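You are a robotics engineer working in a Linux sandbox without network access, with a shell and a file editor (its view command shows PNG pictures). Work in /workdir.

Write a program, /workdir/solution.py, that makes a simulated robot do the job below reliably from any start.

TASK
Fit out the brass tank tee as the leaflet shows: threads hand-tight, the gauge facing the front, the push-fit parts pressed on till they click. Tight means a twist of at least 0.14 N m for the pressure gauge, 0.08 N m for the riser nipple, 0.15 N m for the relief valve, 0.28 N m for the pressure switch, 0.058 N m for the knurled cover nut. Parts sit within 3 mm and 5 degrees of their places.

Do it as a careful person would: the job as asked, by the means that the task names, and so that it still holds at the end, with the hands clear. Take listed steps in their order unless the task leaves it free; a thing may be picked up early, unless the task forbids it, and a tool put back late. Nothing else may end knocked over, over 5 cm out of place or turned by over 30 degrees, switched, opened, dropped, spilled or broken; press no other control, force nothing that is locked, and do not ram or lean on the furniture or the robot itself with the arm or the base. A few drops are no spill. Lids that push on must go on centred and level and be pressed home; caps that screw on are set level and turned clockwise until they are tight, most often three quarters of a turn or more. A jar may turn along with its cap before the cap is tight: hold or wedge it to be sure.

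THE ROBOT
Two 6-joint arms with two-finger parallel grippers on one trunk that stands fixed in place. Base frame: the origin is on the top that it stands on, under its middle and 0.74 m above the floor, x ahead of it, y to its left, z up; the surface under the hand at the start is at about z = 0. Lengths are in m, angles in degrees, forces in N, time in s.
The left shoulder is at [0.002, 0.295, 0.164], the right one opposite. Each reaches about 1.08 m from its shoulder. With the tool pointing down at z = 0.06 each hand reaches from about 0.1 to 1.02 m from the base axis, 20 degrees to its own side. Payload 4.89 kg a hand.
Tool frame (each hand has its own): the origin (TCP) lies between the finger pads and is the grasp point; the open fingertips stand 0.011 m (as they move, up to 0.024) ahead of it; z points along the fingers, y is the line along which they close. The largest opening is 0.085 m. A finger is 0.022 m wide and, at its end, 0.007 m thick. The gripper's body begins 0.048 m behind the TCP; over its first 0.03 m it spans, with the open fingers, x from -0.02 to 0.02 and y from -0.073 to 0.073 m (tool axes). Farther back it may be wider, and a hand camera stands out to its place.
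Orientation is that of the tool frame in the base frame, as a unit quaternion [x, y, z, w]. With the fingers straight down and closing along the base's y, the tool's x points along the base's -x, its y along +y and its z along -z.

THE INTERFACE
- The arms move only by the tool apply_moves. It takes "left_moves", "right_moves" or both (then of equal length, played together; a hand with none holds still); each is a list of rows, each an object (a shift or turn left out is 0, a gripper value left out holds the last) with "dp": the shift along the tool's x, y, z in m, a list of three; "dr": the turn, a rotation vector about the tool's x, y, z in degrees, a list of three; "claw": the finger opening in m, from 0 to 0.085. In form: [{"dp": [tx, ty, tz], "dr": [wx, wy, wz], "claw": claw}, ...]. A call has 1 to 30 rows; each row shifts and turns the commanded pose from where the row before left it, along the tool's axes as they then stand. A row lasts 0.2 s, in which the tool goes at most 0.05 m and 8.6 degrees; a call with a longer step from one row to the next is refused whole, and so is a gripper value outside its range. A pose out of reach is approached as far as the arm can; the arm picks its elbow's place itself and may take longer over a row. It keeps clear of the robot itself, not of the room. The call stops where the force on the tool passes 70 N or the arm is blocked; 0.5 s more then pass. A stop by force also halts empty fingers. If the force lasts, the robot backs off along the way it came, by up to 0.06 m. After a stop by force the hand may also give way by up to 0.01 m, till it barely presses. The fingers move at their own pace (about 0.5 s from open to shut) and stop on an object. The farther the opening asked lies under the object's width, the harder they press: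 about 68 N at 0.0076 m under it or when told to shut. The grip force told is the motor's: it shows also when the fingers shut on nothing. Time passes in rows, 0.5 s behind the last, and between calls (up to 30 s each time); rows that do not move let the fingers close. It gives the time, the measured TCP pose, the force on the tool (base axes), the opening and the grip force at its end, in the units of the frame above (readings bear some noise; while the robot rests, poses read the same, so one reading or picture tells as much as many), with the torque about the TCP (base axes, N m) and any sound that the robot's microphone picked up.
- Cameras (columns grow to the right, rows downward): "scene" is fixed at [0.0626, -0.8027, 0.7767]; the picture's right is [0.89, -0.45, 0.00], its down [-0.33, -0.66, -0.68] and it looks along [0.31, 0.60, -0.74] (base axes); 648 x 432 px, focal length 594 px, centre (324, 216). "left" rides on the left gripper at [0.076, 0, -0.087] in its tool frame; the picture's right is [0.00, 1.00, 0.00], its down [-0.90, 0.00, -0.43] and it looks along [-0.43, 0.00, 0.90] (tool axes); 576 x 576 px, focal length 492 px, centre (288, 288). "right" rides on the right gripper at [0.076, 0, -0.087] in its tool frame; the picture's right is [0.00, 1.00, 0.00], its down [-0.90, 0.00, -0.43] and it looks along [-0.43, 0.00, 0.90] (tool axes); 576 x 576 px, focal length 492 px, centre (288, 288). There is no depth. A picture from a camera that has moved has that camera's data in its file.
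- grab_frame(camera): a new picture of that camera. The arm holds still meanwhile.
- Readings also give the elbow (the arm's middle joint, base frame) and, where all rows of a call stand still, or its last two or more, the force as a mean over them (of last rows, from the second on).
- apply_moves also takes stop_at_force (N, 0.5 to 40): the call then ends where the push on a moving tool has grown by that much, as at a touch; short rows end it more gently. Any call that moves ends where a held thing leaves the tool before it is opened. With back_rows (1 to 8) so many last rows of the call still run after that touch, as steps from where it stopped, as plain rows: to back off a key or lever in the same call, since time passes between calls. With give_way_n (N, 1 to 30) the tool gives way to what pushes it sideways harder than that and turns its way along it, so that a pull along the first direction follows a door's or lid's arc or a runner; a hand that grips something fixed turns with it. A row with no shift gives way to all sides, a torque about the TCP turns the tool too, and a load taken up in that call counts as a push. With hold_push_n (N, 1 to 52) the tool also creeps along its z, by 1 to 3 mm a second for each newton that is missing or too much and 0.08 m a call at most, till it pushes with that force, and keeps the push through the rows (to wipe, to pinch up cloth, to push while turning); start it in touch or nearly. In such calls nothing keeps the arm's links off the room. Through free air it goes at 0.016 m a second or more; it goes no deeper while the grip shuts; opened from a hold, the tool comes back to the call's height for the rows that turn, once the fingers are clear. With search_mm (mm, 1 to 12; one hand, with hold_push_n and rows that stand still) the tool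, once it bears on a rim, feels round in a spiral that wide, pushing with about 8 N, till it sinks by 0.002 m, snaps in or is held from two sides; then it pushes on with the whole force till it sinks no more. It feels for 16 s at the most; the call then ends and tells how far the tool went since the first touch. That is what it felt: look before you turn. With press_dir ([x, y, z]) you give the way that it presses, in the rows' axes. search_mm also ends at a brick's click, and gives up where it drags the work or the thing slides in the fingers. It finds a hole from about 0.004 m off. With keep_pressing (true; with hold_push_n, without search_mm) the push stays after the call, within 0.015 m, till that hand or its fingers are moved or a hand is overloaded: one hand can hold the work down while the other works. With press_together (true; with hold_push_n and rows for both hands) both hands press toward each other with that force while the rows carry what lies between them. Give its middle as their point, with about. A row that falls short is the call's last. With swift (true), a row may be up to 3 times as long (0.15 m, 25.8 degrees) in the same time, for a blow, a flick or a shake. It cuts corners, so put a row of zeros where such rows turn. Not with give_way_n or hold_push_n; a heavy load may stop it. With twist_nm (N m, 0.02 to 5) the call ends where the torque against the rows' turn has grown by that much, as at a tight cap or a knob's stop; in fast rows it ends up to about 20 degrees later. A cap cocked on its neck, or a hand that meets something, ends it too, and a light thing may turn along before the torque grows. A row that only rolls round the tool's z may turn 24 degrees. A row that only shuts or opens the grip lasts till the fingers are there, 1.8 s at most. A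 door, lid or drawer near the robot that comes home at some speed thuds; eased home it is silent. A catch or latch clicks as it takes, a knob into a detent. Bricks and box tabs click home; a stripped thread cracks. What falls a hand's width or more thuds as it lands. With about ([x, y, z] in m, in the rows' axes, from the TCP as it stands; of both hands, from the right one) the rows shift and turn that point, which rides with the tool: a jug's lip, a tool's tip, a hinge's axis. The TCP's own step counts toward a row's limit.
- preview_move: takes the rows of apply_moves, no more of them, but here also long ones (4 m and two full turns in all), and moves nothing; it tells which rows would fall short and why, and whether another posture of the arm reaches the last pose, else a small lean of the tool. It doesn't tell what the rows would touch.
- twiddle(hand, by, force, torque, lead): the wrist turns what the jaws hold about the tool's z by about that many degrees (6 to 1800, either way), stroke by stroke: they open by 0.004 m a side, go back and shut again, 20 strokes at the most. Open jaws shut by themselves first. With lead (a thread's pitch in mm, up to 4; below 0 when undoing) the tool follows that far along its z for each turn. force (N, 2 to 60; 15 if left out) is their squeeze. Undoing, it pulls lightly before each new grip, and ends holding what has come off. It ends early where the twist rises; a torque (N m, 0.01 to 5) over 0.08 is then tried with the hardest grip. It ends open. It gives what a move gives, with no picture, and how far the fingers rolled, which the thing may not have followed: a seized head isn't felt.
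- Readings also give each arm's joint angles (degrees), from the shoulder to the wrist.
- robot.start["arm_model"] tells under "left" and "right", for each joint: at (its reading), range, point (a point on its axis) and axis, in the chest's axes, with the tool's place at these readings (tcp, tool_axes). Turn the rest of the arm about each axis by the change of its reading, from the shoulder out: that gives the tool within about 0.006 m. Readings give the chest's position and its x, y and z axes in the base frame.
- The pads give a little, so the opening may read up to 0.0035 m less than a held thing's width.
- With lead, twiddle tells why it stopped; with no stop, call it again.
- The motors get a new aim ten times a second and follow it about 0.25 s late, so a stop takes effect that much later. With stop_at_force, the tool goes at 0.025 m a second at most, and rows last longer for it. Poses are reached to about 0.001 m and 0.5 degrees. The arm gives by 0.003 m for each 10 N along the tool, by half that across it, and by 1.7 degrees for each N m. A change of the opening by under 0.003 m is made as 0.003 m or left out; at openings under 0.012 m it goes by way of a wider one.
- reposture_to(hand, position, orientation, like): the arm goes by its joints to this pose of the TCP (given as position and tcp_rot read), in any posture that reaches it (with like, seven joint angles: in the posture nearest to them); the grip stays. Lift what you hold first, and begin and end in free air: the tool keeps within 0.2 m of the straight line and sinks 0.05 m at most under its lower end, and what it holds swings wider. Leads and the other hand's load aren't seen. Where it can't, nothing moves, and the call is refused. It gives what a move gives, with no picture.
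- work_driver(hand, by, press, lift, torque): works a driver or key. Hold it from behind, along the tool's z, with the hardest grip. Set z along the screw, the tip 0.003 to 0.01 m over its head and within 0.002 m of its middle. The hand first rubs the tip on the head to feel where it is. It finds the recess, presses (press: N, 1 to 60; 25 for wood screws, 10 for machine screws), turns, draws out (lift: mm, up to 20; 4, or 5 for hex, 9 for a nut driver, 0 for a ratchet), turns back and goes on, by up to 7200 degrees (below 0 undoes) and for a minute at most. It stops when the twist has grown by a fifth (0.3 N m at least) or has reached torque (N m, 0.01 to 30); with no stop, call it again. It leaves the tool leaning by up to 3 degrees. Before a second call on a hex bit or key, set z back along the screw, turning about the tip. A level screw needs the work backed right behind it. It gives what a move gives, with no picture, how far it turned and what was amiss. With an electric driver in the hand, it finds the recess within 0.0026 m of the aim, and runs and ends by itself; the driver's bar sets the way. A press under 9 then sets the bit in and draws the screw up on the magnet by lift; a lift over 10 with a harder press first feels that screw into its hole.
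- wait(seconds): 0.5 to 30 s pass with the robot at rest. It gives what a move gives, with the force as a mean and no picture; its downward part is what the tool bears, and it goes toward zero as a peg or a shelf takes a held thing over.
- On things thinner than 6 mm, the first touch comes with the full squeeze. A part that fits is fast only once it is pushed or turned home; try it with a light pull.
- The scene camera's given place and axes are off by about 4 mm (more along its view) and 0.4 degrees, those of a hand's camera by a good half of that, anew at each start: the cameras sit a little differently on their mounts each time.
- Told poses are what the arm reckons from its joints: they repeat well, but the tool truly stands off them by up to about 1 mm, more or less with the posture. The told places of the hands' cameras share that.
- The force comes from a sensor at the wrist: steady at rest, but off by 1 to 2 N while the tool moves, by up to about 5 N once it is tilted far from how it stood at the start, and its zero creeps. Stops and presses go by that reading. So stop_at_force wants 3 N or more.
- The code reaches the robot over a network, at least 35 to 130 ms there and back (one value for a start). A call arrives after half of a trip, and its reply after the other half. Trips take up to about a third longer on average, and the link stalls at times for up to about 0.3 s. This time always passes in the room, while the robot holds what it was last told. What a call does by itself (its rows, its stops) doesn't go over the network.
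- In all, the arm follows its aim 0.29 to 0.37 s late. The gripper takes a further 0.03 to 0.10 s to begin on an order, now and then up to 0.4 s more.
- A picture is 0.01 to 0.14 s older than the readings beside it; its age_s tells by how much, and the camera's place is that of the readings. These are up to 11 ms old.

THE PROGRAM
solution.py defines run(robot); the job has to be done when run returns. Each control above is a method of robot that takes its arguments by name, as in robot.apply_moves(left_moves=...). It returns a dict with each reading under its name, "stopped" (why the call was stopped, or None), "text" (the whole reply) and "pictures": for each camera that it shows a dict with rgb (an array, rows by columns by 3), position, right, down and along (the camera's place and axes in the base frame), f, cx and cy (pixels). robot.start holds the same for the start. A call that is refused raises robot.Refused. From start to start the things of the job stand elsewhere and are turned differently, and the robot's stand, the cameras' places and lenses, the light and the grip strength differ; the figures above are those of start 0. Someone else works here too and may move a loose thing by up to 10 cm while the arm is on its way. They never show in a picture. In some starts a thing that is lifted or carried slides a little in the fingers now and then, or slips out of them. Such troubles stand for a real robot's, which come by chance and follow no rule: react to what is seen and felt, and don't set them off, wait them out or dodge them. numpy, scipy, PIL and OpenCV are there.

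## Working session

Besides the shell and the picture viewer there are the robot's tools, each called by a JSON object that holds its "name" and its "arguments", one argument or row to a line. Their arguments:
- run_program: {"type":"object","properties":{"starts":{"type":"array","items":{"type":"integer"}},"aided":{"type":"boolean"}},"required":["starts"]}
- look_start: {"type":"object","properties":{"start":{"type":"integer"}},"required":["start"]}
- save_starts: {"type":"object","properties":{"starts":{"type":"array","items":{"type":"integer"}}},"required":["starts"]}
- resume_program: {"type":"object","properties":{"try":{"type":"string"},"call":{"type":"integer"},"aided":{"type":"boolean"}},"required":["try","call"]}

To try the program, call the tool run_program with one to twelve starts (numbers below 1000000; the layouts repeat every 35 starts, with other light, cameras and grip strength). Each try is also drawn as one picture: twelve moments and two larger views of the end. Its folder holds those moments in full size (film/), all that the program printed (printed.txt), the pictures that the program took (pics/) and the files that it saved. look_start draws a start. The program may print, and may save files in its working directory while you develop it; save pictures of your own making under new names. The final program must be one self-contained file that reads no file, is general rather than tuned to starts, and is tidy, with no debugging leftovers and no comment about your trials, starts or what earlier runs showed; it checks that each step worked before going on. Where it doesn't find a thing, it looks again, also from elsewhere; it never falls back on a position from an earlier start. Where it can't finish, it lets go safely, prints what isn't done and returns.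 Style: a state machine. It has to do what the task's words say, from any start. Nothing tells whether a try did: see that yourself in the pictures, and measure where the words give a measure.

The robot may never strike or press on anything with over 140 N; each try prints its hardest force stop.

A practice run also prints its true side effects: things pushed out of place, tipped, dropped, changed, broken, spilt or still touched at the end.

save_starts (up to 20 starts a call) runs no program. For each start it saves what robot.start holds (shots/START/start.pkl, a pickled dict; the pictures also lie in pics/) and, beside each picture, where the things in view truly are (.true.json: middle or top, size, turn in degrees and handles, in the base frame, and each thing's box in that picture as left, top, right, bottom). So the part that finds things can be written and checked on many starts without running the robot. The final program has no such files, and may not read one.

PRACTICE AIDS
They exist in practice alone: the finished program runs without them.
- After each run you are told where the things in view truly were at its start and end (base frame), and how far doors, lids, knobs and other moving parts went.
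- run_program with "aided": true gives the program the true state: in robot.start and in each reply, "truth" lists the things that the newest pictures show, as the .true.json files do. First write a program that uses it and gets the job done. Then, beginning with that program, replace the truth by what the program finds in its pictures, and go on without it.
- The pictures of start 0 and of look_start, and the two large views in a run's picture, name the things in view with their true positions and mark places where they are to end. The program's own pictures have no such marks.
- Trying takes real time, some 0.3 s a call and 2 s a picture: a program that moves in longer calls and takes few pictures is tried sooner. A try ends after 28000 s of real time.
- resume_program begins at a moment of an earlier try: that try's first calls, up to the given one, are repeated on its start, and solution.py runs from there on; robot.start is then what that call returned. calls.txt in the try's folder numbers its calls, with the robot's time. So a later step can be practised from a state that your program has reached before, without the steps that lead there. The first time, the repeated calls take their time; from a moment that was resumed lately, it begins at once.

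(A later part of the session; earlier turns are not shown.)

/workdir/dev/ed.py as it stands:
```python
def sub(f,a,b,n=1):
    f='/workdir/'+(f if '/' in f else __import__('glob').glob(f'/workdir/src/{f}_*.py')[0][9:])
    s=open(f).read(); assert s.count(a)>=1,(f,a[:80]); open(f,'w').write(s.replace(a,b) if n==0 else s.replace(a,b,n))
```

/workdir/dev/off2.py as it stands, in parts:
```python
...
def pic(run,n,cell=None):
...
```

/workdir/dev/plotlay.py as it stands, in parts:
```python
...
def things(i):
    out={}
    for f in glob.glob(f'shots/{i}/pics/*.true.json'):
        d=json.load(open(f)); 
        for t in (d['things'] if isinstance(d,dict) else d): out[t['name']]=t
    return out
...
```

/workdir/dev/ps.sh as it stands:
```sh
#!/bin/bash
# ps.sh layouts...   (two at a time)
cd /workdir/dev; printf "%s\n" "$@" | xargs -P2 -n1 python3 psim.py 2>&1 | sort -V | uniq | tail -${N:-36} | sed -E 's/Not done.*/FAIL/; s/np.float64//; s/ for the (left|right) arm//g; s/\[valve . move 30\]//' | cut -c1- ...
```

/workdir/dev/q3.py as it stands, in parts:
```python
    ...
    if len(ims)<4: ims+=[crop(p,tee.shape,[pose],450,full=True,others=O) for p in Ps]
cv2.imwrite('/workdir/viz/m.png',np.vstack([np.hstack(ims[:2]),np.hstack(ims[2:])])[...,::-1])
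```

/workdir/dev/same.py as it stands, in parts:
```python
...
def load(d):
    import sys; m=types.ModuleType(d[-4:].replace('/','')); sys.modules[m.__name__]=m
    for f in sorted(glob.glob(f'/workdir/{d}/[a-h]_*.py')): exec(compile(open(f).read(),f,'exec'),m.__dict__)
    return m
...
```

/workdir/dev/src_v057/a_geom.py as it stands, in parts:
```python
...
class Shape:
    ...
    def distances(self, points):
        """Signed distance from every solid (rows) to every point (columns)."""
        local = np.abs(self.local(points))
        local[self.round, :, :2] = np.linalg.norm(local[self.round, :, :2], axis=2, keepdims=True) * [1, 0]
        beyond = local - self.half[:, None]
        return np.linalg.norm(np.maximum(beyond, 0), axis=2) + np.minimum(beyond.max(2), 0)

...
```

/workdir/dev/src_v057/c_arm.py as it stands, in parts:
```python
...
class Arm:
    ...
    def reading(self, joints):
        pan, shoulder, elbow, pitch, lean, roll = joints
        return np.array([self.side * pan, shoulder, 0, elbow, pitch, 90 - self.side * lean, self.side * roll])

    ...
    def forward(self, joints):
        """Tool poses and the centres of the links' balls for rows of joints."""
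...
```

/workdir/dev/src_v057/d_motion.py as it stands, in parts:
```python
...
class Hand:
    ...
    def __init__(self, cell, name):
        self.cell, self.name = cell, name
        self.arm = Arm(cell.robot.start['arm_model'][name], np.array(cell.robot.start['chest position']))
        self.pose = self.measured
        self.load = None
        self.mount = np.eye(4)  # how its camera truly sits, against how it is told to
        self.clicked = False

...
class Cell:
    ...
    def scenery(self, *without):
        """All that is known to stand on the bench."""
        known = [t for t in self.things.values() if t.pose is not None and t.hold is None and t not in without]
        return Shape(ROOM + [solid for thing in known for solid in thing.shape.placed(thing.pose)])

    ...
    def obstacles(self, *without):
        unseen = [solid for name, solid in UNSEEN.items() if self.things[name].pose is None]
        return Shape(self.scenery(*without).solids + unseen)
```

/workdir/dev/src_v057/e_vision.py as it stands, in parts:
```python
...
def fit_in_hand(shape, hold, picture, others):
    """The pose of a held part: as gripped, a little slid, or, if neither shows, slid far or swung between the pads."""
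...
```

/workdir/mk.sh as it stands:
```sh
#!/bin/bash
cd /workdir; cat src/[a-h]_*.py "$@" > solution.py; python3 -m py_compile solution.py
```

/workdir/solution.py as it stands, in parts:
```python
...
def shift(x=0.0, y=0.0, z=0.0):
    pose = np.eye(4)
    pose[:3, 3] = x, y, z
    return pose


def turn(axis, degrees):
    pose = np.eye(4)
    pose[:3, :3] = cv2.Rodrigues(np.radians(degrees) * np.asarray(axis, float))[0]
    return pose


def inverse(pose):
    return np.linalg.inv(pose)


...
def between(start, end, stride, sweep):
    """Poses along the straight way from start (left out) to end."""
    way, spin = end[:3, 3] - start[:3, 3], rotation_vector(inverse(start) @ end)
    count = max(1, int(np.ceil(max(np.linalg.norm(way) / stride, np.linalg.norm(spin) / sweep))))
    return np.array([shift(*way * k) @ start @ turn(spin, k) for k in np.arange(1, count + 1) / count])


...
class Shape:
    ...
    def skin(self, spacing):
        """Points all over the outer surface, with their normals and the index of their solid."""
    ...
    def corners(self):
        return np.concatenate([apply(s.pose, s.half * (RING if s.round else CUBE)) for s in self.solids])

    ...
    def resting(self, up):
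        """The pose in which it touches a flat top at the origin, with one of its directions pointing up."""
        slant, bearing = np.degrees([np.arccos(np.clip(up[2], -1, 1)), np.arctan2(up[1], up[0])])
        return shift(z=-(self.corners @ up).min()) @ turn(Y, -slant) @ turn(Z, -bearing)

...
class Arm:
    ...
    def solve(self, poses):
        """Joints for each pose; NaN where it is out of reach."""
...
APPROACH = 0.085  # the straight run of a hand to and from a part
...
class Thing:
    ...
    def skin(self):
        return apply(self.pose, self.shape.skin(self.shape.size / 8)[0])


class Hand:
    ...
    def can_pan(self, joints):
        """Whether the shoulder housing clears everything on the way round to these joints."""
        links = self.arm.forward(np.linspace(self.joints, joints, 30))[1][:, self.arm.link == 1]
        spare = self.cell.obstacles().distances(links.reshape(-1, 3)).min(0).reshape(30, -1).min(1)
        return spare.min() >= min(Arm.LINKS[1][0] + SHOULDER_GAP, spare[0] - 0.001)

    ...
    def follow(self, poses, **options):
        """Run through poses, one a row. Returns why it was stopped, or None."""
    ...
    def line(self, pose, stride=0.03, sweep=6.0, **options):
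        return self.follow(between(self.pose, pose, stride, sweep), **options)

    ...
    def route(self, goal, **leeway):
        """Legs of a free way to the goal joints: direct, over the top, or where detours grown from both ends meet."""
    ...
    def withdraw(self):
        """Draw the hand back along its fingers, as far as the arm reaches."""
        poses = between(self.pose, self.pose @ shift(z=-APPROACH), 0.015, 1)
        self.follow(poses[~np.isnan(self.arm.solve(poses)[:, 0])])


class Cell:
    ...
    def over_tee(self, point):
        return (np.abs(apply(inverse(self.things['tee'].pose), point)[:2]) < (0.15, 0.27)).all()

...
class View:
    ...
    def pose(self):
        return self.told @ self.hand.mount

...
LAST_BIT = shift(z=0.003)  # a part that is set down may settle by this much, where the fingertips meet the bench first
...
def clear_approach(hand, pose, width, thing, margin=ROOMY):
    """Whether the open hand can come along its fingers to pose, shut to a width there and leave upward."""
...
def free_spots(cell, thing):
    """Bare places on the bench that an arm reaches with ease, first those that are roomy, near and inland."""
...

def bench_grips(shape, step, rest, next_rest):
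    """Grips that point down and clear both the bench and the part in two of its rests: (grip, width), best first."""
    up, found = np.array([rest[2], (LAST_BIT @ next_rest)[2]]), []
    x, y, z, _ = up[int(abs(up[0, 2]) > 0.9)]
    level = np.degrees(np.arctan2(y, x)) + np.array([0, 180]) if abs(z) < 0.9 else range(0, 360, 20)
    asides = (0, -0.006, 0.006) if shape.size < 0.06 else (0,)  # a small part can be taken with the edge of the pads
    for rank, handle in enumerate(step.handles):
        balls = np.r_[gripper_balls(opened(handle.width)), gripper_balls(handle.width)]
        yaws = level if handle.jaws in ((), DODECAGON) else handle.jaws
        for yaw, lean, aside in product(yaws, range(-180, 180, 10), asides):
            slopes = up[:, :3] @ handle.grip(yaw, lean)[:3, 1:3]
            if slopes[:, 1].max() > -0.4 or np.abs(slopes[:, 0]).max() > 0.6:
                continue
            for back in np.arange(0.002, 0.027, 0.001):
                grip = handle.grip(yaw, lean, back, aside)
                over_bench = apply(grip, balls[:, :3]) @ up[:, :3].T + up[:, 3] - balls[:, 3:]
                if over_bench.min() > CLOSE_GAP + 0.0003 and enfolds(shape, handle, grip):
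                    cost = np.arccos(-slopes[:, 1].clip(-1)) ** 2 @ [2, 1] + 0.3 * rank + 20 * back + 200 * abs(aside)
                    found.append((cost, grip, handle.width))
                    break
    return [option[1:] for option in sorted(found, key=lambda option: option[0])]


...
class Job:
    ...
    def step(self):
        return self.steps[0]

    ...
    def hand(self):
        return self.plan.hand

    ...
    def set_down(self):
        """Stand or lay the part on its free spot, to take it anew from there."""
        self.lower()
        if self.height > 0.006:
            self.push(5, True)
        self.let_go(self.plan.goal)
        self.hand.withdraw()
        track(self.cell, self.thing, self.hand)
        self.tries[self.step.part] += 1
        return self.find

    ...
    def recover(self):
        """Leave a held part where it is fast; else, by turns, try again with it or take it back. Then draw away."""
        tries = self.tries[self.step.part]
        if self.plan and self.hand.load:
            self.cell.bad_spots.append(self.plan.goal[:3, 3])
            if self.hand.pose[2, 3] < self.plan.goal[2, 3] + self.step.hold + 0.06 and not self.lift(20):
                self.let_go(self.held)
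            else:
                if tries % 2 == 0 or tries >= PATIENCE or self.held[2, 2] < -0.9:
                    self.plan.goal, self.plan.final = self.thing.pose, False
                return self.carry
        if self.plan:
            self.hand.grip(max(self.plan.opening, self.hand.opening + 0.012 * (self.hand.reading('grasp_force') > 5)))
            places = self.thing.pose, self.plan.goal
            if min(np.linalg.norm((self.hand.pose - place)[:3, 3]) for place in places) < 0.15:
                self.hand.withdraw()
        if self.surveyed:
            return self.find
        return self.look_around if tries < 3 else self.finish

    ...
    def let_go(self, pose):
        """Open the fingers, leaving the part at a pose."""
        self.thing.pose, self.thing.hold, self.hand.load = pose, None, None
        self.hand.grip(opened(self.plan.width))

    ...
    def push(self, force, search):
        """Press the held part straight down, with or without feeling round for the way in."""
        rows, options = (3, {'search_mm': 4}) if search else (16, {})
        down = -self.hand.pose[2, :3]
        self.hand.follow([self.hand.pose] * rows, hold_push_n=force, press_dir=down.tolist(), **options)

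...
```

```bash
cd /workdir/dev; cat > p58.py <<'EOF'
from ed import sub
sub('d', '''        """Draw the hand back along its fingers, as far as the arm reaches."""
        poses = between(self.pose, self.pose @ shift(z=-APPROACH), 0.015, 1)
        self.follow(poses[~np.isnan(self.arm.solve(poses)[:, 0])])
''', '''        """Draw the hand back along its fingers, as far as the arm reaches and nothing is in its way."""
        poses = between(self.pose, self.pose @ shift(z=-APPROACH), 0.005, 1)
        if self.follow(poses[~np.isnan(self.arm.solve(poses)[:, 0])], stop_at_force=15):
            self.cell.jolted |= self.cell.over_tee(self.pose[:3, 3])
            self.line(self.pose @ shift(z=0.004), 0.002, stop_at_force=15)
''')
sub('f', '''def bench_grips(''', '''def resting_place(cell, hand, width):
    """Where a hand can put its load down again: where it was taken from or, if that has failed, on a free spot."""
    thing = hand.load
    if all(np.linalg.norm(spot - thing.pose[:3, 3]) > 0.001 for spot in cell.bad_spots):
        return thing.pose
    rest = thing.shape.resting(thing.pose[2, :3])
    places = (shift(*spot) @ turn(Z, spin) @ rest for spot in free_spots(cell, thing) for spin in range(0, 360, 30))
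    return next((place for place in places
                 if clear_approach(hand, LAST_BIT @ place @ inverse(thing.hold), width, thing)), thing.pose)


def bench_grips(''')
sub('h', '''                    self.plan.goal, self.plan.final = self.thing.pose, False
''', '''                    self.plan.goal, self.plan.final = resting_place(self.cell, self.hand, self.plan.width), False
''')
sub('h', '''            self.push(5, True)
        self.let_go(self.plan.goal)
''', '''            self.push(5, True)
        if np.linalg.norm((self.plan.goal - self.thing.pose)[:3]) > 0.001 and self.tries[self.step.part]:
            self.cell.bad_spots.append(self.thing.skin.mean(0))
        self.let_go(self.plan.goal)
''')
EOF
python3 p58.py; cat > q5.py <<'EOF'
from off2 import *
cell,P=pic('054_start2035',99); t=cell.things['pipe']; h=P.hand; h.load=t
over=shift(z=t.shape.corners[:,2].max())@turn(X,180); t.pose,t.hold=t.pose@over,t.hold@over
for k in range(3):
    t0=time.time(); g=resting_place(cell,h,.022); q=h.arm.solve(shift(z=.07)@g@inverse(t.hold))[0]
    print(g[:3,3],g[2,2].round(2),h.can_pan(q),h.route(q,alone=True) is not None,round(time.time()-t0)); cell.bad_spots.append(g[:3,3])
EOF
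python3 q5.py; cd ..; ./mk.sh; dev/ps.sh 4 5 17 29 1 7 | cut -c1-150; awk 'length>120' solution.py | wc -l
```

```text
[ 0.415  -0.6995  0.1096] -1.0 True True 0
[ 0.5149 -0.6502  0.1096] -1.0 True True 0
[ 0.4649 -0.6501  0.1096] -1.0 True True 0
1 t460 cpu17 [valve l move 0]  [cap l 10]
4 t538 cpu54 slow(27, 'pick') arms(16, 'pick', 'nut') [cover r shove [-0.04  0.14]] [cover l 10] [valve l move 20] 
5 t553 cpu32 [switch r move 10] [nut r 30] [valve l move 0] 
7 t455 cpu18 [valve l move 0] 
17 t490 cpu20 [cover r move 20] [valve l move 0] 
29 t495 cpu30 slow(9, 'choose_grip') [valve r shove [-0.05 -0.09]] 
0
```

```bash
cd /workdir/dev; cat > q5.py <<'EOF'
from off2 import *
cell,P=pic('054_start2035',99); t=cell.things['pipe']; h=P.hand; h.load=t
pose=fit_in_hand(t.shape,t.hold,P,cell.scenery()); t.hold=inverse(h.measured)@pose
tool=shift(.2656,-.3246,.14)@turn(Z,44.8)@inverse(t.hold); tool[:3,3]=[.272,-.3254,.2653+.081]
q0=h.arm.solve(tool)[0]; print(h.joints,q0); cell.reply={**cell.reply,'right_joint angles':h.arm.reading(q0)}
over=shift(z=t.shape.corners[:,2].max())@turn(X,180); t.pose,t.hold=t.pose@over,t.hold@over
for k in range(3):
    t0=time.time(); g=resting_place(cell,h,.022); q=h.arm.solve(shift(z=.07)@g@inverse(t.hold))[0]
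    links=h.arm.forward(np.linspace(h.joints,q,30))[1][:,h.arm.link==1]; sp=cell.obstacles().distances(links.reshape(-1,3)).min(0).reshape(30,-1).min(1)-.062
    print(g[:3,3],q,h.can_pan(q),sp[0].round(4),sp.min().round(4),h.route(q,alone=True) is not None,round(time.time()-t0)); cell.bad_spots.append(g[:3,3])
EOF
python3 q5.py; tail -12 ../runs/054_start2035/log.txt | cut -c1-170 | head -11
```

```text
[ -6.9 -21.6 109.8  58.4  -3.2  -5.6] [ -7.4223 -23.8087 105.8284  55.4949  -3.0333  -6.569 ]
[ 0.415  -0.6995  0.1096] [-40.2563   3.2275 117.0007 117.6244 -26.555  -84.7029] False 0.057 0.0167 False 0
[ 0.5149 -0.6502  0.1096] [-37.4415  21.0774  88.514   84.3033  -8.7774 -18.4113] True 0.057 0.0224 True 1
[ 0.4649 -0.6501  0.1096] [-35.3252  12.3459 101.867   95.5516 -19.4095 -45.0486] True 0.057 0.027 True 0
carry pipe right t=1685 real=2070 lag315.5 h244.4 w0.0215
SETBACK carry no free way for the right arm w0.0215 true [0.266, -0.325, 0.299] y-169 t174 z0.243
recover pipe right t=1685 real=2070 lag315.5 h244.4 w0.0215
carry pipe right t=1685 real=2070 lag315.5 h244.4 w0.0215
SETBACK carry no free way for the right arm w0.0215 true [0.266, -0.325, 0.299] y-169 t174 z0.243
recover pipe right t=1685 real=2070 lag315.5 h244.4 w0.0215
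carry pipe right t=1685 real=2070 lag315.5 h244.4 w0.0215
SETBACK carry no free way for the right arm w0.0215 true [0.266, -0.325, 0.299] y-169 t174 z0.243
finish pipe right t=1685 real=2070 lag315.5 h244.4 w0.0215
    . r {'stop_at_force': 4} p[0.2706, -0.3247, 0.2652] r-7.1 F[-1.7, -0.2, 1.5] M-0.01 w0.0215 the force on the tool changed by as much 
    . r {} p[0.2706, -0.3247, 0.2652] r-7.1 F[-1.1, 0.1, 0.3] M-0.01 w0.0405  ['heard: thud']
```

```bash
cd /workdir; ./mk.sh; cp solution.py dev/solution_058.py; cp -r src dev/src_v058; grep -nE "truth|open\(|pickle|import time|LIMIT|say\(" solution.py | head -3; tail -3 solution.py
```

```text
def run(robot):
    Job(robot).run()
```

{"name": "run_program", "arguments": {
  "starts": [3000,3003,3006,3009,3012,3015],
  "aided": false
}}

```text
start 3000: the program ran to its end; ended at 1384 s after 598 calls; force stops 0; side effects: none; picture: runs/055_start3000/film.png
truly, at the start (base frame, m): switch cover middle [0.462, -0.505, 0.026], turned 7.0 degrees; pressure gauge middle [0.266, 0.24, 0.067], turned -90.0 degrees; riser nipple middle [0.346, 0.24, 0.057], turned -90.0 degrees; pressure switch middle [0.296, -0.34, 0.064], turned -90.0 degrees; knurled cover nut middle [0.172, -0.406, 0.008], turned 101.0 degrees; push-fit ball valve middle [0.363, 0.51, 0.019], turned 75.0 degrees; blue pipe stub middle [0.411, -0.34, 0.061], turned -90.0 degrees; push-fit end cap middle [0.127, 0.173, 0.016], turned -130.0 degrees; leaflet middle [0.575, -0.04, 0.133], turned -103.0 degrees
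truly, at the end (base frame, m): switch cover middle [0.315, -0.011, 0.218], turned 91.0 degrees; relief valve middle [0.313, -0.095, 0.109], turned -90.0 degrees; riser nipple middle [0.316, -0.01, 0.122], turned -134.0 degrees; pressure switch middle [0.316, -0.01, 0.208], turned 91.0 degrees; push-fit ball valve middle [0.308, -0.175, 0.124], turned -91.0 degrees; blue pipe stub middle [0.316, -0.175, 0.195], turned -49.0 degrees; push-fit end cap middle [0.316, -0.175, 0.241], turned 177.0 degrees
knurled cover nut: the nut is no longer where it was
knurled cover nut: the nut slipped out of the fingers
knurled cover nut: the nut is no longer where it was
All parts are fitted.

start 3003: the program ran to its end; ended at 1421 s after 581 calls; force stops 0; side effects: none; picture: runs/055_start3003/film.png
truly, at the start (base frame, m): switch cover middle [0.002, -0.28, 0.026], turned 166.0 degrees; pressure gauge middle [0.217, 0.19, 0.067], turned -90.0 degrees; relief valve middle [0.373, 0.19, 0.067], turned -90.0 degrees; riser nipple middle [0.296, 0.19, 0.057], turned -90.0 degrees; pressure switch middle [0.246, -0.39, 0.064], turned -90.0 degrees; push-fit ball valve middle [0.334, 0.28, 0.019], turned -11.0 degrees; blue pipe stub middle [0.361, -0.39, 0.061], turned -90.0 degrees; push-fit end cap middle [0.383, 0.288, 0.016], turned 10.0 degrees; leaflet middle [0.569, 0.012, 0.133], turned -87.0 degrees
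truly, at the end (base frame, m): switch cover middle [0.266, -0.06, 0.218], turned 91.0 degrees; pressure gauge middle [0.267, 0.025, 0.11], turned -90.0 degrees; relief valve middle [0.263, -0.145, 0.109], turned -90.0 degrees; push-fit ball valve middle [0.258, -0.225, 0.124], turned -90.0 degrees; blue pipe stub middle [0.266, -0.225, 0.195], turned -45.0 degrees; push-fit end cap middle [0.266, -0.225, 0.241], turned -9.0 degrees
ball valve: the valve is no longer where it was
All parts are fitted.

start 3006: the program ran to its end; ended at 1504 s after 600 calls; force stops 0; side effects: none; picture: runs/055_start3006/film.png
truly, at the start (base frame, m): switch cover middle [0.358, -0.576, 0.026], turned 119.0 degrees; pressure gauge middle [0.216, 0.19, 0.067], turned -90.0 degrees; relief valve middle [0.373, 0.19, 0.067], turned -90.0 degrees; riser nipple middle [0.296, 0.19, 0.057], turned -90.0 degrees; pressure switch middle [0.246, -0.39, 0.064], turned -90.0 degrees; knurled cover nut middle [0.374, -0.307, 0.008], turned 22.0 degrees; push-fit ball valve middle [0.372, 0.278, 0.019], turned -22.0 degrees; blue pipe stub middle [0.361, -0.39, 0.061], turned -90.0 degrees; leaflet middle [0.549, -0.071, 0.133], turned -82.0 degrees
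truly, at the end (base frame, m): switch cover middle [0.266, -0.06, 0.218], turned -90.0 degrees; pressure gauge middle [0.266, 0.025, 0.11], turned -90.0 degrees; relief valve middle [0.263, -0.145, 0.109], turned -90.0 degrees; riser nipple middle [0.266, -0.06, 0.122], turned -135.0 degrees; pressure switch middle [0.266, -0.06, 0.208], turned -90.0 degrees; knurled cover nut middle [0.266, -0.06, 0.252], turned 91.0 degrees; push-fit ball valve middle [0.258, -0.225, 0.124], turned -91.0 degrees; blue pipe stub middle [0.266, -0.225, 0.195], turned -42.0 degrees; push-fit end cap middle [0.266, -0.225, 0.241], turned 14.0 degrees
switch cover: the cover slipped out of the fingers
switch cover: the cover slipped out of the fingers
All parts are fitted.

start 3009: the program ran to its end; ended at 1462 s after 601 calls; force stops 0; side effects: none; picture: runs/055_start3009/film.png
truly, at the start (base frame, m): switch cover middle [0.454, -0.454, 0.026], turned 38.0 degrees; pressure gauge middle [0.266, 0.24, 0.067], turned -90.0 degrees; relief valve middle [0.423, 0.24, 0.067], turned -90.0 degrees; riser nipple middle [0.346, 0.24, 0.057], turned -90.0 degrees; pressure switch middle [0.296, -0.34, 0.064], turned -90.0 degrees; knurled cover nut middle [0.22, -0.179, 0.008], turned 20.0 degrees; push-fit ball valve middle [0.466, 0.032, 0.019], turned -23.0 degrees; blue pipe stub middle [0.411, -0.34, 0.061], turned -90.0 degrees; push-fit end cap middle [0.191, 0.086, 0.016], turned -58.0 degrees; leaflet middle [0.64, -0.04, 0.133], turned -82.0 degrees
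truly, at the end (base frame, m): switch cover middle [0.316, -0.01, 0.218], turned 90.0 degrees; pressure gauge middle [0.316, 0.075, 0.11], turned -90.0 degrees; relief valve middle [0.313, -0.095, 0.109], turned -90.0 degrees; riser nipple middle [0.316, -0.01, 0.122], turned -135.0 degrees; pressure switch middle [0.316, -0.01, 0.208], turned 90.0 degrees; knurled cover nut middle [0.316, -0.01, 0.252], turned 29.0 degrees; push-fit ball valve middle [0.308, -0.175, 0.124], turned -89.0 degrees; blue pipe stub middle [0.316, -0.175, 0.195], turned -45.0 degrees; push-fit end cap middle [0.316, -0.175, 0.241], turned -63.0 degrees
ball valve: the valve is no longer where it was
All parts are fitted.

start 3012: the program ran to its end; ended at 1312 s after 566 calls; force stops 0; side effects: none; picture: runs/055_start3012/film.png
truly, at the start (base frame, m): pressure gauge middle [0.216, 0.19, 0.067], turned -90.0 degrees; relief valve middle [0.373, 0.19, 0.067], turned -90.0 degrees; riser nipple middle [0.296, 0.19, 0.057], turned -90.0 degrees; pressure switch middle [0.246, -0.39, 0.064], turned -90.0 degrees; knurled cover nut middle [0.34, -0.519, 0.008], turned 102.0 degrees; push-fit ball valve middle [0.121, 0.037, 0.019], turned 169.0 degrees; blue pipe stub middle [0.361, -0.39, 0.061], turned -90.0 degrees; push-fit end cap middle [0.291, 0.308, 0.016], turned -51.0 degrees; leaflet middle [0.601, -0.069, 0.133], turned -74.0 degrees
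truly, at the end (base frame, m): relief valve middle [0.263, -0.145, 0.109], turned -90.0 degrees; riser nipple middle [0.266, -0.06, 0.122], turned -133.0 degrees; push-fit ball valve middle [0.258, -0.225, 0.124], turned -89.0 degrees; blue pipe stub middle [0.266, -0.225, 0.195], turned -43.0 degrees; push-fit end cap middle [0.266, -0.225, 0.241], turned -103.0 degrees
All parts are fitted.

start 3015: the program ran to its end; ended at 1439 s after 578 calls; force stops 0; side effects: none; picture: runs/055_start3015/film.png
truly, at the start (base frame, m): switch cover middle [0.504, -0.587, 0.026], turned 156.0 degrees; pressure gauge middle [0.216, 0.09, 0.067], turned -90.0 degrees; relief valve middle [0.373, 0.09, 0.067], turned -90.0 degrees; riser nipple middle [0.296, 0.09, 0.057], turned -90.0 degrees; push-fit ball valve middle [0.111, -0.007, 0.019], turned -155.0 degrees; blue pipe stub middle [0.361, -0.49, 0.061], turned -90.0 degrees; push-fit end cap middle [0.34, 0.173, 0.016], turned 136.0 degrees; leaflet middle [0.499, -0.219, 0.133], turned -99.0 degrees
truly, at the end (base frame, m): switch cover middle [0.267, -0.161, 0.218], turned -89.0 degrees; pressure gauge middle [0.267, -0.075, 0.11], turned -89.0 degrees; relief valve middle [0.263, -0.245, 0.109], turned -90.0 degrees; pressure switch middle [0.266, -0.16, 0.208], turned -89.0 degrees; knurled cover nut middle [0.266, -0.16, 0.252], turned -107.0 degrees; push-fit ball valve middle [0.258, -0.325, 0.124], turned -90.0 degrees; blue pipe stub middle [0.266, -0.325, 0.195], turned -44.0 degrees; push-fit end cap middle [0.266, -0.325, 0.241], turned 66.0 degrees; leaflet middle [0.499, -0.219, 0.133], turned -99.0 degrees
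All parts are fitted.
```

```bash
cd /workdir; cat > dev/ends.py <<'EOF'
"""For each run: the hand pictures that show the fitted tee best (latest ones), as a montage."""
import sys, glob, json, numpy as np, cv2
rows=[]
for run in sys.argv[1:]:
    fs=sorted(glob.glob(f'/workdir/runs/{run}/pics/*.png'), key=lambda f:int(f.split('/')[-1].split('_')[0])); C=[]
    for k,f in enumerate(fs):
        j=json.load(open(f[:-4]+'.json')); C.append((k,f,j))
    last=C[-1][2]; p=np.array(last['position']); a=np.array(last['along']); cap=p+a*(0.25-p[2])/a[2]
    tee=np.array([min((.2665,.3165),key=lambda x:abs(x-cap[0])), min((-.2,-.15,-.1,-.05),key=lambda y:abs(y-.125-cap[1])),0])
    def uv(j,pt):
        d=pt-np.array(j['position']); z=d@j['along']; return np.array([d@j['right'],d@j['down']])/max(z,1e-3)*j['f']+[j['cx'],j['cy']],z
    ims=[]
    # side view of the tower: the picture from the robot's side taken at the valve's check
    P=[tee+[0,.125,.12],tee+[0,.04,.26],tee+[0,-.125,.13]]
    good=[(sum((np.abs(uv(j,q)[0]-288)<270).all() for q in P)+k/1000,f) for k,f,j in C[-16:]]
    for f in (max(good)[1],C[-1][1]): ims.append(cv2.resize(cv2.imread(f),(300,300),interpolation=cv2.INTER_AREA))
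    e=cv2.imread(sorted(glob.glob(f'/workdir/runs/{run}/film/*.png'))[-1]); h,w=e.shape[:2]; ims.append(cv2.resize(e[int(.2*h):int(.62*h),int(.3*w):int(.74*w)],(300,300),interpolation=cv2.INTER_CUBIC))
    im=np.hstack(ims); cv2.putText(im,run[-4:],(4,16),0,.55,(0,255,255),2); rows.append(im)
rows+=[0*rows[0]]*(len(rows)%2)
cv2.imwrite('/workdir/viz/m.png',np.vstack([np.hstack(rows[k:k+2]) for k in range(0,len(rows),2)]))
EOF
python3 dev/ends.py 055_start3000 055_start3003 055_start3006 055_start3009 055_start3012 055_start3015
```

```text
(no output)
```

View /workdir/viz/m.png

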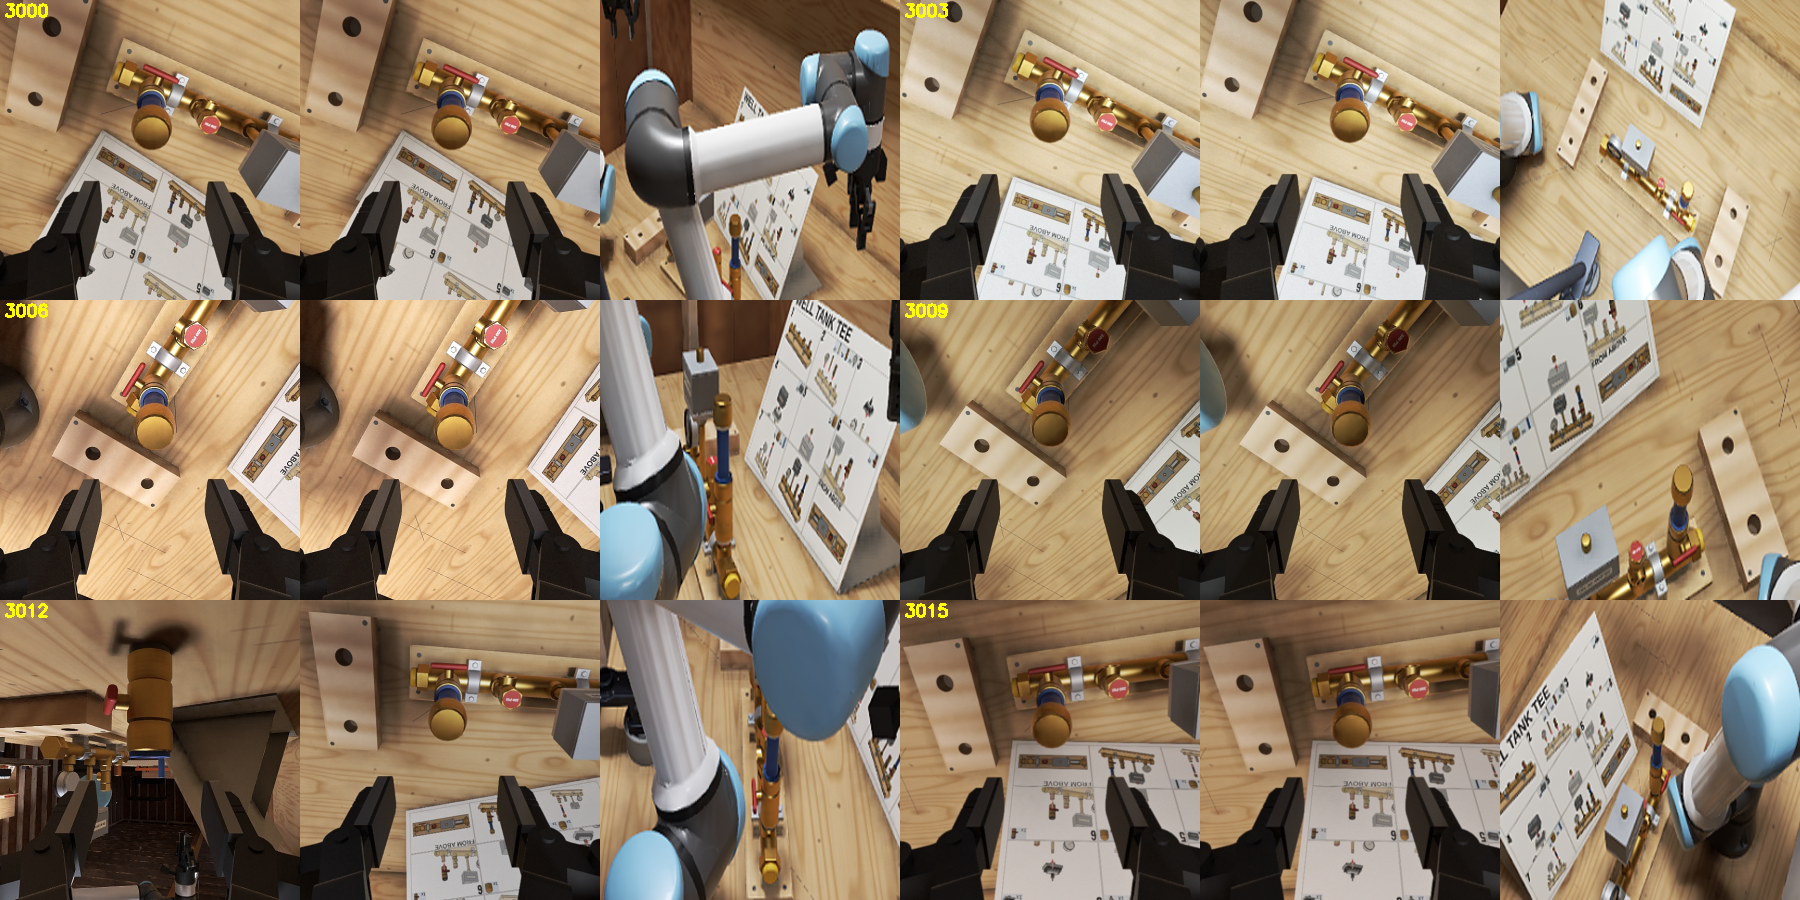

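```bash
cd /workdir; cmp solution.py dev/solution_058.py && echo same; ls runs/055_start3000/pics | tail -40; ls runs/055_start3012/pics | tail -40; cat runs/055_start3000/printed.txt | tail -50
```

```text
same
543_left.json
543_left.png
549_left.json
549_left.png
554_left.json
554_left.png
558_left.json
558_left.png
560_left.json
560_left.png
568_left.json
568_left.png
573_left.json
573_left.png
576_left.json
576_left.png
578_left.json
578_left.png
585_left.json
585_left.png
599_left.json
599_left.png
604_right.json
604_right.png
607_right.json
607_right.png
609_right.json
609_right.png
615_right.json
615_right.png
627_right.json
627_right.png
632_right.json
632_right.png
634_right.json
634_right.png
641_right.json
641_right.png
652_right.json
652_right.png
502_left.json
502_left.png
510_left.json
510_left.png
515_left.json
515_left.png
518_left.json
518_left.png
520_left.json
520_left.png
527_left.json
527_left.png
532_left.json
532_left.png
537_left.json
537_left.png
539_left.json
539_left.png
550_left.json
550_left.png
562_left.json
562_left.png
564_left.json
564_left.png
572_right.json
572_right.png
574_right.json
574_right.png
581_right.json
581_right.png
592_right.json
592_right.png
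598_right.json
598_right.png
600_right.json
600_right.png
606_right.json
606_right.png
618_right.json
618_right.png
knurled cover nut: the nut is no longer where it was
knurled cover nut: the nut slipped out of the fingers
knurled cover nut: the nut is no longer where it was
All parts are fitted.
```

{"name": "run_program", "arguments": {
  "starts": [3018,3021,3024,3027,3030,3033]
}}

```text
start 3018: the program ran to its end; ended at 1301 s after 539 calls; force stops 0; side effects: none; picture: runs/056_start3018/film.png
truly, at the start (base frame, m): switch cover middle [0.389, -0.226, 0.026], turned 63.0 degrees; pressure gauge middle [0.216, 0.19, 0.067], turned -90.0 degrees; relief valve middle [0.373, 0.19, 0.067], turned -90.0 degrees; riser nipple middle [0.296, 0.19, 0.057], turned -90.0 degrees; pressure switch middle [0.246, -0.39, 0.064], turned -90.0 degrees; knurled cover nut middle [0.237, -0.466, 0.008], turned -122.0 degrees; push-fit ball valve middle [0.434, 0.235, 0.019], turned -90.0 degrees; blue pipe stub middle [0.361, -0.39, 0.061], turned -90.0 degrees; push-fit end cap middle [0.327, 0.309, 0.016], turned 97.0 degrees; leaflet middle [0.569, -0.19, 0.133], turned -85.0 degrees
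truly, at the end (base frame, m): switch cover middle [0.266, -0.059, 0.218], turned 91.0 degrees; pressure gauge middle [0.266, 0.025, 0.11], turned -90.0 degrees; relief valve middle [0.263, -0.145, 0.109], turned -90.0 degrees; riser nipple middle [0.266, -0.06, 0.122], turned -135.0 degrees; pressure switch middle [0.266, -0.06, 0.208], turned -89.0 degrees; knurled cover nut middle [0.266, -0.06, 0.252], turned -61.0 degrees; push-fit ball valve middle [0.258, -0.225, 0.124], turned -90.0 degrees; blue pipe stub middle [0.266, -0.225, 0.195], turned -44.0 degrees; push-fit end cap middle [0.266, -0.225, 0.241], turned 43.0 degrees; leaflet middle [0.569, -0.19, 0.133], turned -85.0 degrees
ball valve: it has moved
All parts are fitted.

start 3021: the program ran to its end; ended at 1406 s after 604 calls; force stops 0; side effects: none; picture: runs/056_start3021/film.png
truly, at the start (base frame, m): switch cover middle [0.532, -0.475, 0.026], turned 4.0 degrees; pressure gauge middle [0.267, 0.24, 0.067], turned -90.0 degrees; relief valve middle [0.423, 0.24, 0.067], turned -90.0 degrees; riser nipple middle [0.346, 0.24, 0.057], turned -90.0 degrees; pressure switch middle [0.296, -0.34, 0.064], turned -90.0 degrees; push-fit ball valve middle [0.48, 0.458, 0.019], turned 60.0 degrees; blue pipe stub middle [0.411, -0.34, 0.061], turned -90.0 degrees; push-fit end cap middle [0.202, 0.045, 0.016], turned 14.0 degrees; leaflet middle [0.642, -0.016, 0.133], turned -97.0 degrees
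truly, at the end (base frame, m): switch cover middle [0.316, -0.01, 0.218], turned 90.0 degrees; pressure gauge middle [0.317, 0.075, 0.11], turned -90.0 degrees; relief valve middle [0.313, -0.095, 0.109], turned -90.0 degrees; riser nipple middle [0.316, -0.01, 0.122], turned -135.0 degrees; pressure switch middle [0.316, -0.01, 0.208], turned 90.0 degrees; knurled cover nut middle [0.316, -0.01, 0.252], turned -146.0 degrees; push-fit ball valve middle [0.308, -0.175, 0.124], turned -90.0 degrees; blue pipe stub middle [0.316, -0.175, 0.195], turned -43.0 degrees; push-fit end cap middle [0.316, -0.175, 0.241], turned 13.0 degrees
knurled cover nut: the left arm did not get there: out of reach
knurled cover nut: the left arm did not get there: out of reach
knurled cover nut: the left arm did not get there: out of reach
knurled cover nut: the left arm did not get there: out of reach
knurled cover nut: the left arm did not get there: out of reach
knurled cover nut: the left arm did not get there: out of reach
knurled cover nut: the left arm did not get there: out of reach
knurled cover nut: the left arm did not get there: out of reach
knurled cover nut: the left arm did not get there: out of reach
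knurled cover nut: the left arm did not get there: out of reach
knurled cover nut: the left arm did not get there: out of reach
knurled cover nut: the left arm did not get there: out of reach
knurled cover nut: the left arm did not get there: out of reach
knurled cover nut: the left arm did not get there: out of reach
knurled cover nut: the left arm did not get there: out of reach
All parts are fitted.

start 3024: the program ran to its end; ended at 1327 s after 544 calls; force stops 0; side effects: none; picture: runs/056_start3024/film.png
truly, at the start (base frame, m): switch cover middle [0.14, -0.632, 0.026], turned -166.0 degrees; pressure gauge middle [0.216, 0.09, 0.067], turned -90.0 degrees; relief valve middle [0.373, 0.09, 0.067], turned -90.0 degrees; riser nipple middle [0.296, 0.09, 0.057], turned -90.0 degrees; knurled cover nut middle [0.382, -0.575, 0.008], turned 179.0 degrees; push-fit ball valve middle [0.345, -0.069, 0.019], turned 170.0 degrees; blue pipe stub middle [0.361, -0.49, 0.061], turned -90.0 degrees; push-fit end cap middle [0.168, -0.182, 0.016], turned -165.0 degrees; leaflet middle [0.575, -0.293, 0.133], turned -90.0 degrees
truly, at the end (base frame, m): switch cover middle [0.266, -0.161, 0.218], turned 90.0 degrees; pressure gauge middle [0.267, -0.075, 0.11], turned -90.0 degrees; relief valve middle [0.263, -0.245, 0.109], turned -90.0 degrees; riser nipple middle [0.266, -0.16, 0.122], turned -135.0 degrees; pressure switch middle [0.266, -0.16, 0.208], turned -90.0 degrees; knurled cover nut middle [0.266, -0.16, 0.252], turned -52.0 degrees; push-fit ball valve middle [0.258, -0.325, 0.124], turned -90.0 degrees; blue pipe stub middle [0.266, -0.325, 0.195], turned -45.0 degrees; push-fit end cap middle [0.266,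 -0.325, 0.241], turned 72.0 degrees; leaflet middle [0.575, -0.293, 0.133], turned -90.0 degrees
All parts are fitted.

start 3027: the program ran to its end; ended at 1277 s after 549 calls; force stops 0; side effects: none; picture: runs/056_start3027/film.png
truly, at the start (base frame, m): switch cover middle [0.2, -0.301, 0.026], turned 92.0 degrees; pressure gauge middle [0.267, 0.24, 0.067], turned -90.0 degrees; relief valve middle [0.423, 0.24, 0.067], turned -90.0 degrees; riser nipple middle [0.346, 0.24, 0.057], turned -90.0 degrees; pressure switch middle [0.296, -0.34, 0.064], turned -90.0 degrees; knurled cover nut middle [0.247, -0.528, 0.008], turned -62.0 degrees; push-fit ball valve middle [0.234, 0.163, 0.019], turned -40.0 degrees; blue pipe stub middle [0.411, -0.34, 0.061], turned -90.0 degrees; push-fit end cap middle [0.486, 0.37, 0.016], turned 47.0 degrees; leaflet middle [0.523, -0.043, 0.133], turned -92.0 degrees
truly, at the end (base frame, m): switch cover middle [0.317, -0.01, 0.218], turned 90.0 degrees; pressure gauge middle [0.317, 0.075, 0.11], turned -90.0 degrees; relief valve middle [0.313, -0.095, 0.109], turned -90.0 degrees; riser nipple middle [0.316, -0.01, 0.122], turned -135.0 degrees; pressure switch middle [0.316, -0.01, 0.208], turned 91.0 degrees; knurled cover nut middle [0.316, -0.01, 0.252], turned -11.0 degrees; push-fit ball valve middle [0.308, -0.175, 0.124], turned -90.0 degrees; blue pipe stub middle [0.316, -0.175, 0.195], turned -45.0 degrees; push-fit end cap middle [0.316, -0.175, 0.241], turned -5.0 degrees
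All parts are fitted.

start 3030: the program ran to its end; ended at 1236 s after 542 calls; force stops 0; side effects: none; picture: runs/056_start3030/film.png
truly, at the start (base frame, m): switch cover middle [0.372, -0.519, 0.026], turned 28.0 degrees; pressure gauge middle [0.216, 0.19, 0.067], turned -90.0 degrees; relief valve middle [0.373, 0.19, 0.067], turned -90.0 degrees; riser nipple middle [0.296, 0.19, 0.057], turned -90.0 degrees; pressure switch middle [0.246, -0.39, 0.064], turned -90.0 degrees; knurled cover nut middle [0.175, -0.301, 0.008], turned -82.0 degrees; push-fit ball valve middle [0.022, 0.116, 0.019], turned -88.0 degrees; blue pipe stub middle [0.361, -0.39, 0.061], turned -90.0 degrees; push-fit end cap middle [0.157, 0.033, 0.016], turned -154.0 degrees; leaflet middle [0.565, -0.191, 0.133], turned -72.0 degrees
truly, at the end (base frame, m): switch cover middle [0.266, -0.06, 0.218], turned 91.0 degrees; pressure gauge middle [0.266, 0.025, 0.11], turned -90.0 degrees; relief valve middle [0.263, -0.145, 0.109], turned -90.0 degrees; riser nipple middle [0.266, -0.06, 0.122], turned -135.0 degrees; pressure switch middle [0.266, -0.06, 0.208], turned -89.0 degrees; knurled cover nut middle [0.266, -0.06, 0.252], turned -132.0 degrees; push-fit ball valve middle [0.258, -0.225, 0.124], turned -90.0 degrees; blue pipe stub middle [0.266, -0.225, 0.195], turned -42.0 degrees; push-fit end cap middle [0.266, -0.225, 0.241], turned -154.0 degrees; leaflet middle [0.565, -0.191, 0.133], turned -72.0 degrees
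switch cover: the fingers did not get round it
All parts are fitted.

start 3033: the program ran to its end; ended at 1569 s after 616 calls; force stops 0; side effects: none; picture: runs/056_start3033/film.png
truly, at the start (base frame, m): switch cover middle [0.112, -0.243, 0.026], turned -61.0 degrees; pressure gauge middle [0.267, 0.19, 0.067], turned -90.0 degrees; relief valve middle [0.423, 0.19, 0.067], turned -90.0 degrees; riser nipple middle [0.346, 0.19, 0.057], turned -90.0 degrees; pressure switch middle [0.296, -0.39, 0.064], turned -90.0 degrees; knurled cover nut middle [0.198, -0.224, 0.008], turned -54.0 degrees; push-fit ball valve middle [0.485, 0.28, 0.019], turned -38.0 degrees; blue pipe stub middle [0.411, -0.39, 0.061], turned -90.0 degrees; push-fit end cap middle [0.081, 0.246, 0.016], turned -71.0 degrees; leaflet middle [0.629, -0.207, 0.133], turned -104.0 degrees
truly, at the end (base frame, m): switch cover middle [0.317, -0.059, 0.218], turned -90.0 degrees; pressure gauge middle [0.317, 0.025, 0.11], turned -90.0 degrees; relief valve middle [0.313, -0.145, 0.109], turned -90.0 degrees; pressure switch middle [0.316, -0.06, 0.208], turned 90.0 degrees; knurled cover nut middle [0.316, -0.06, 0.252], turned -64.0 degrees; push-fit ball valve middle [0.308, -0.225, 0.124], turned -90.0 degrees; blue pipe stub middle [0.316, -0.225, 0.195], turned -45.0 degrees; push-fit end cap middle [0.316, -0.225, 0.241], turned -154.0 degrees
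All parts are fitted.
```

```bash
cd /workdir; cmp solution.py dev/solution_058.py && echo same; cat dev/ends.py; cat dev/mont.py; ls runs/056_start3018 runs/056_start3018/film; tail -60 runs/055_start3000/calls.txt | cut -c1-160
```

```text
same
"""For each run: the hand pictures that show the fitted tee best (latest ones), as a montage."""
import sys, glob, json, numpy as np, cv2
rows=[]
for run in sys.argv[1:]:
    fs=sorted(glob.glob(f'/workdir/runs/{run}/pics/*.png'), key=lambda f:int(f.split('/')[-1].split('_')[0])); C=[]
    for k,f in enumerate(fs):
        j=json.load(open(f[:-4]+'.json')); C.append((k,f,j))
    last=C[-1][2]; p=np.array(last['position']); a=np.array(last['along']); cap=p+a*(0.25-p[2])/a[2]
    tee=np.array([min((.2665,.3165),key=lambda x:abs(x-cap[0])), min((-.2,-.15,-.1,-.05),key=lambda y:abs(y-.125-cap[1])),0])
    def uv(j,pt):
        d=pt-np.array(j['position']); z=d@j['along']; return np.array([d@j['right'],d@j['down']])/max(z,1e-3)*j['f']+[j['cx'],j['cy']],z
    ims=[]
    # side view of the tower: the picture from the robot's side taken at the valve's check
    P=[tee+[0,.125,.12],tee+[0,.04,.26],tee+[0,-.125,.13]]
    good=[(sum((np.abs(uv(j,q)[0]-288)<270).all() for q in P)+k/1000,f) for k,f,j in C[-16:]]
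    for f in (max(good)[1],C[-1][1]): ims.append(cv2.resize(cv2.imread(f),(300,300),interpolation=cv2.INTER_AREA))
    e=cv2.imread(sorted(glob.glob(f'/workdir/runs/{run}/film/*.png'))[-1]); h,w=e.shape[:2]; ims.append(cv2.resize(e[int(.2*h):int(.62*h),int(.3*w):int(.74*w)],(300,300),interpolation=cv2.INTER_CUBIC))
    im=np.hstack(ims); cv2.putText(im,run[-4:],(4,16),0,.55,(0,255,255),2); rows.append(im)
rows+=[0*rows[0]]*(len(rows)%2)
cv2.imwrite('/workdir/viz/m.png',np.vstack([np.hstack(rows[k:k+2]) for k in range(0,len(rows),2)]))
import sys,cv2,numpy as np
size,cols=int(sys.argv[1]),int(sys.argv[2]); ims=[]
for f in sys.argv[3:]:
    im=cv2.resize(cv2.imread(f),(size,size),interpolation=cv2.INTER_AREA); cv2.putText(im,f.split('start')[-1].replace('/pics/',' ')[:-4],(4,14),0,.45,(0,255,255),1); ims.append(im)
ims+=[ims[0]*0]*(-len(ims)%cols)
cv2.imwrite('/workdir/viz/m.png',np.vstack([np.hstack(ims[i:i+cols]) for i in range(0,len(ims),cols)]))
runs/056_start3018:
calls.txt
film
film.png
pics
printed.txt
solution.py

runs/056_start3018/film:
00_0s.png
01_50s.png
02_106s.png
03_167s.png
04_238s.png
05_334s.png
06_415s.png
07_576s.png
08_786s.png
09_979s.png
10_1147s.png
11_1301s.png
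539 1264.1 s apply_moves
540 1266.4 s apply_moves
541 1267.2 s apply_moves
542 1268.2 s apply_moves
543 1269.9 s apply_moves
544 1270.0 s grab_frame
545 1273.0 s apply_moves
546 1279.5 s apply_moves
547 1280.6 s apply_moves
548 1283.3 s apply_moves
549 1283.3 s grab_frame
550 1290.3 s apply_moves
551 1292.5 s apply_moves
552 1292.5 s grab_frame
553 1296.9 s apply_moves
554 1296.9 s grab_frame
555 1298.1 s apply_moves
556 1299.6 s apply_moves
557 1302.1 s apply_moves
558 1303.6 s apply_moves
559 1306.0 s apply_moves
560 1306.0 s grab_frame
561 1308.3 s apply_moves
562 1313.1 s apply_moves
563 1314.2 s apply_moves
564 1315.5 s apply_moves
565 1316.5 s apply_moves
566 1318.7 s apply_moves
567 1321.0 s apply_moves
568 1322.1 s apply_moves
569 1323.2 s apply_moves
570 1324.8 s apply_moves
571 1324.9 s grab_frame
572 1326.5 s apply_moves
573 1331.8 s apply_moves
574 1336.0 s apply_moves
575 1337.5 s apply_moves
576 1337.5 s grab_frame
577 1342.1 s apply_moves
578 1342.1 s grab_frame
579 1343.4 s apply_moves
580 1345.1 s apply_moves
581 1347.6 s apply_moves
582 1349.1 s apply_moves
583 1351.5 s apply_moves
584 1355.4 s apply_moves
585 1355.4 s grab_frame
586 1357.8 s apply_moves
587 1362.7 s apply_moves
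588 1363.7 s apply_moves
589 1365.0 s apply_moves
590 1366.3 s apply_moves
591 1368.6 s apply_moves
592 1370.9 s apply_moves
593 1372.0 s apply_moves
594 1373.2 s apply_moves
595 1374.9 s apply_moves
596 1375.0 s grab_frame
597 1380.5 s apply_moves
598 1383.9 s apply_moves
```

```bash
cd /workdir; python3 dev/ends.py 056_start3018 056_start3021 056_start3024 056_start3027 056_start3030 056_start3033; cp viz/m.png viz/ends056.png; cat runs/056_start3021/printed.txt | uniq -c; wc -l solution.py
```

```text
     15 knurled cover nut: the left arm did not get there: out of reach
      1 All parts are fitted.
2002 solution.py
```

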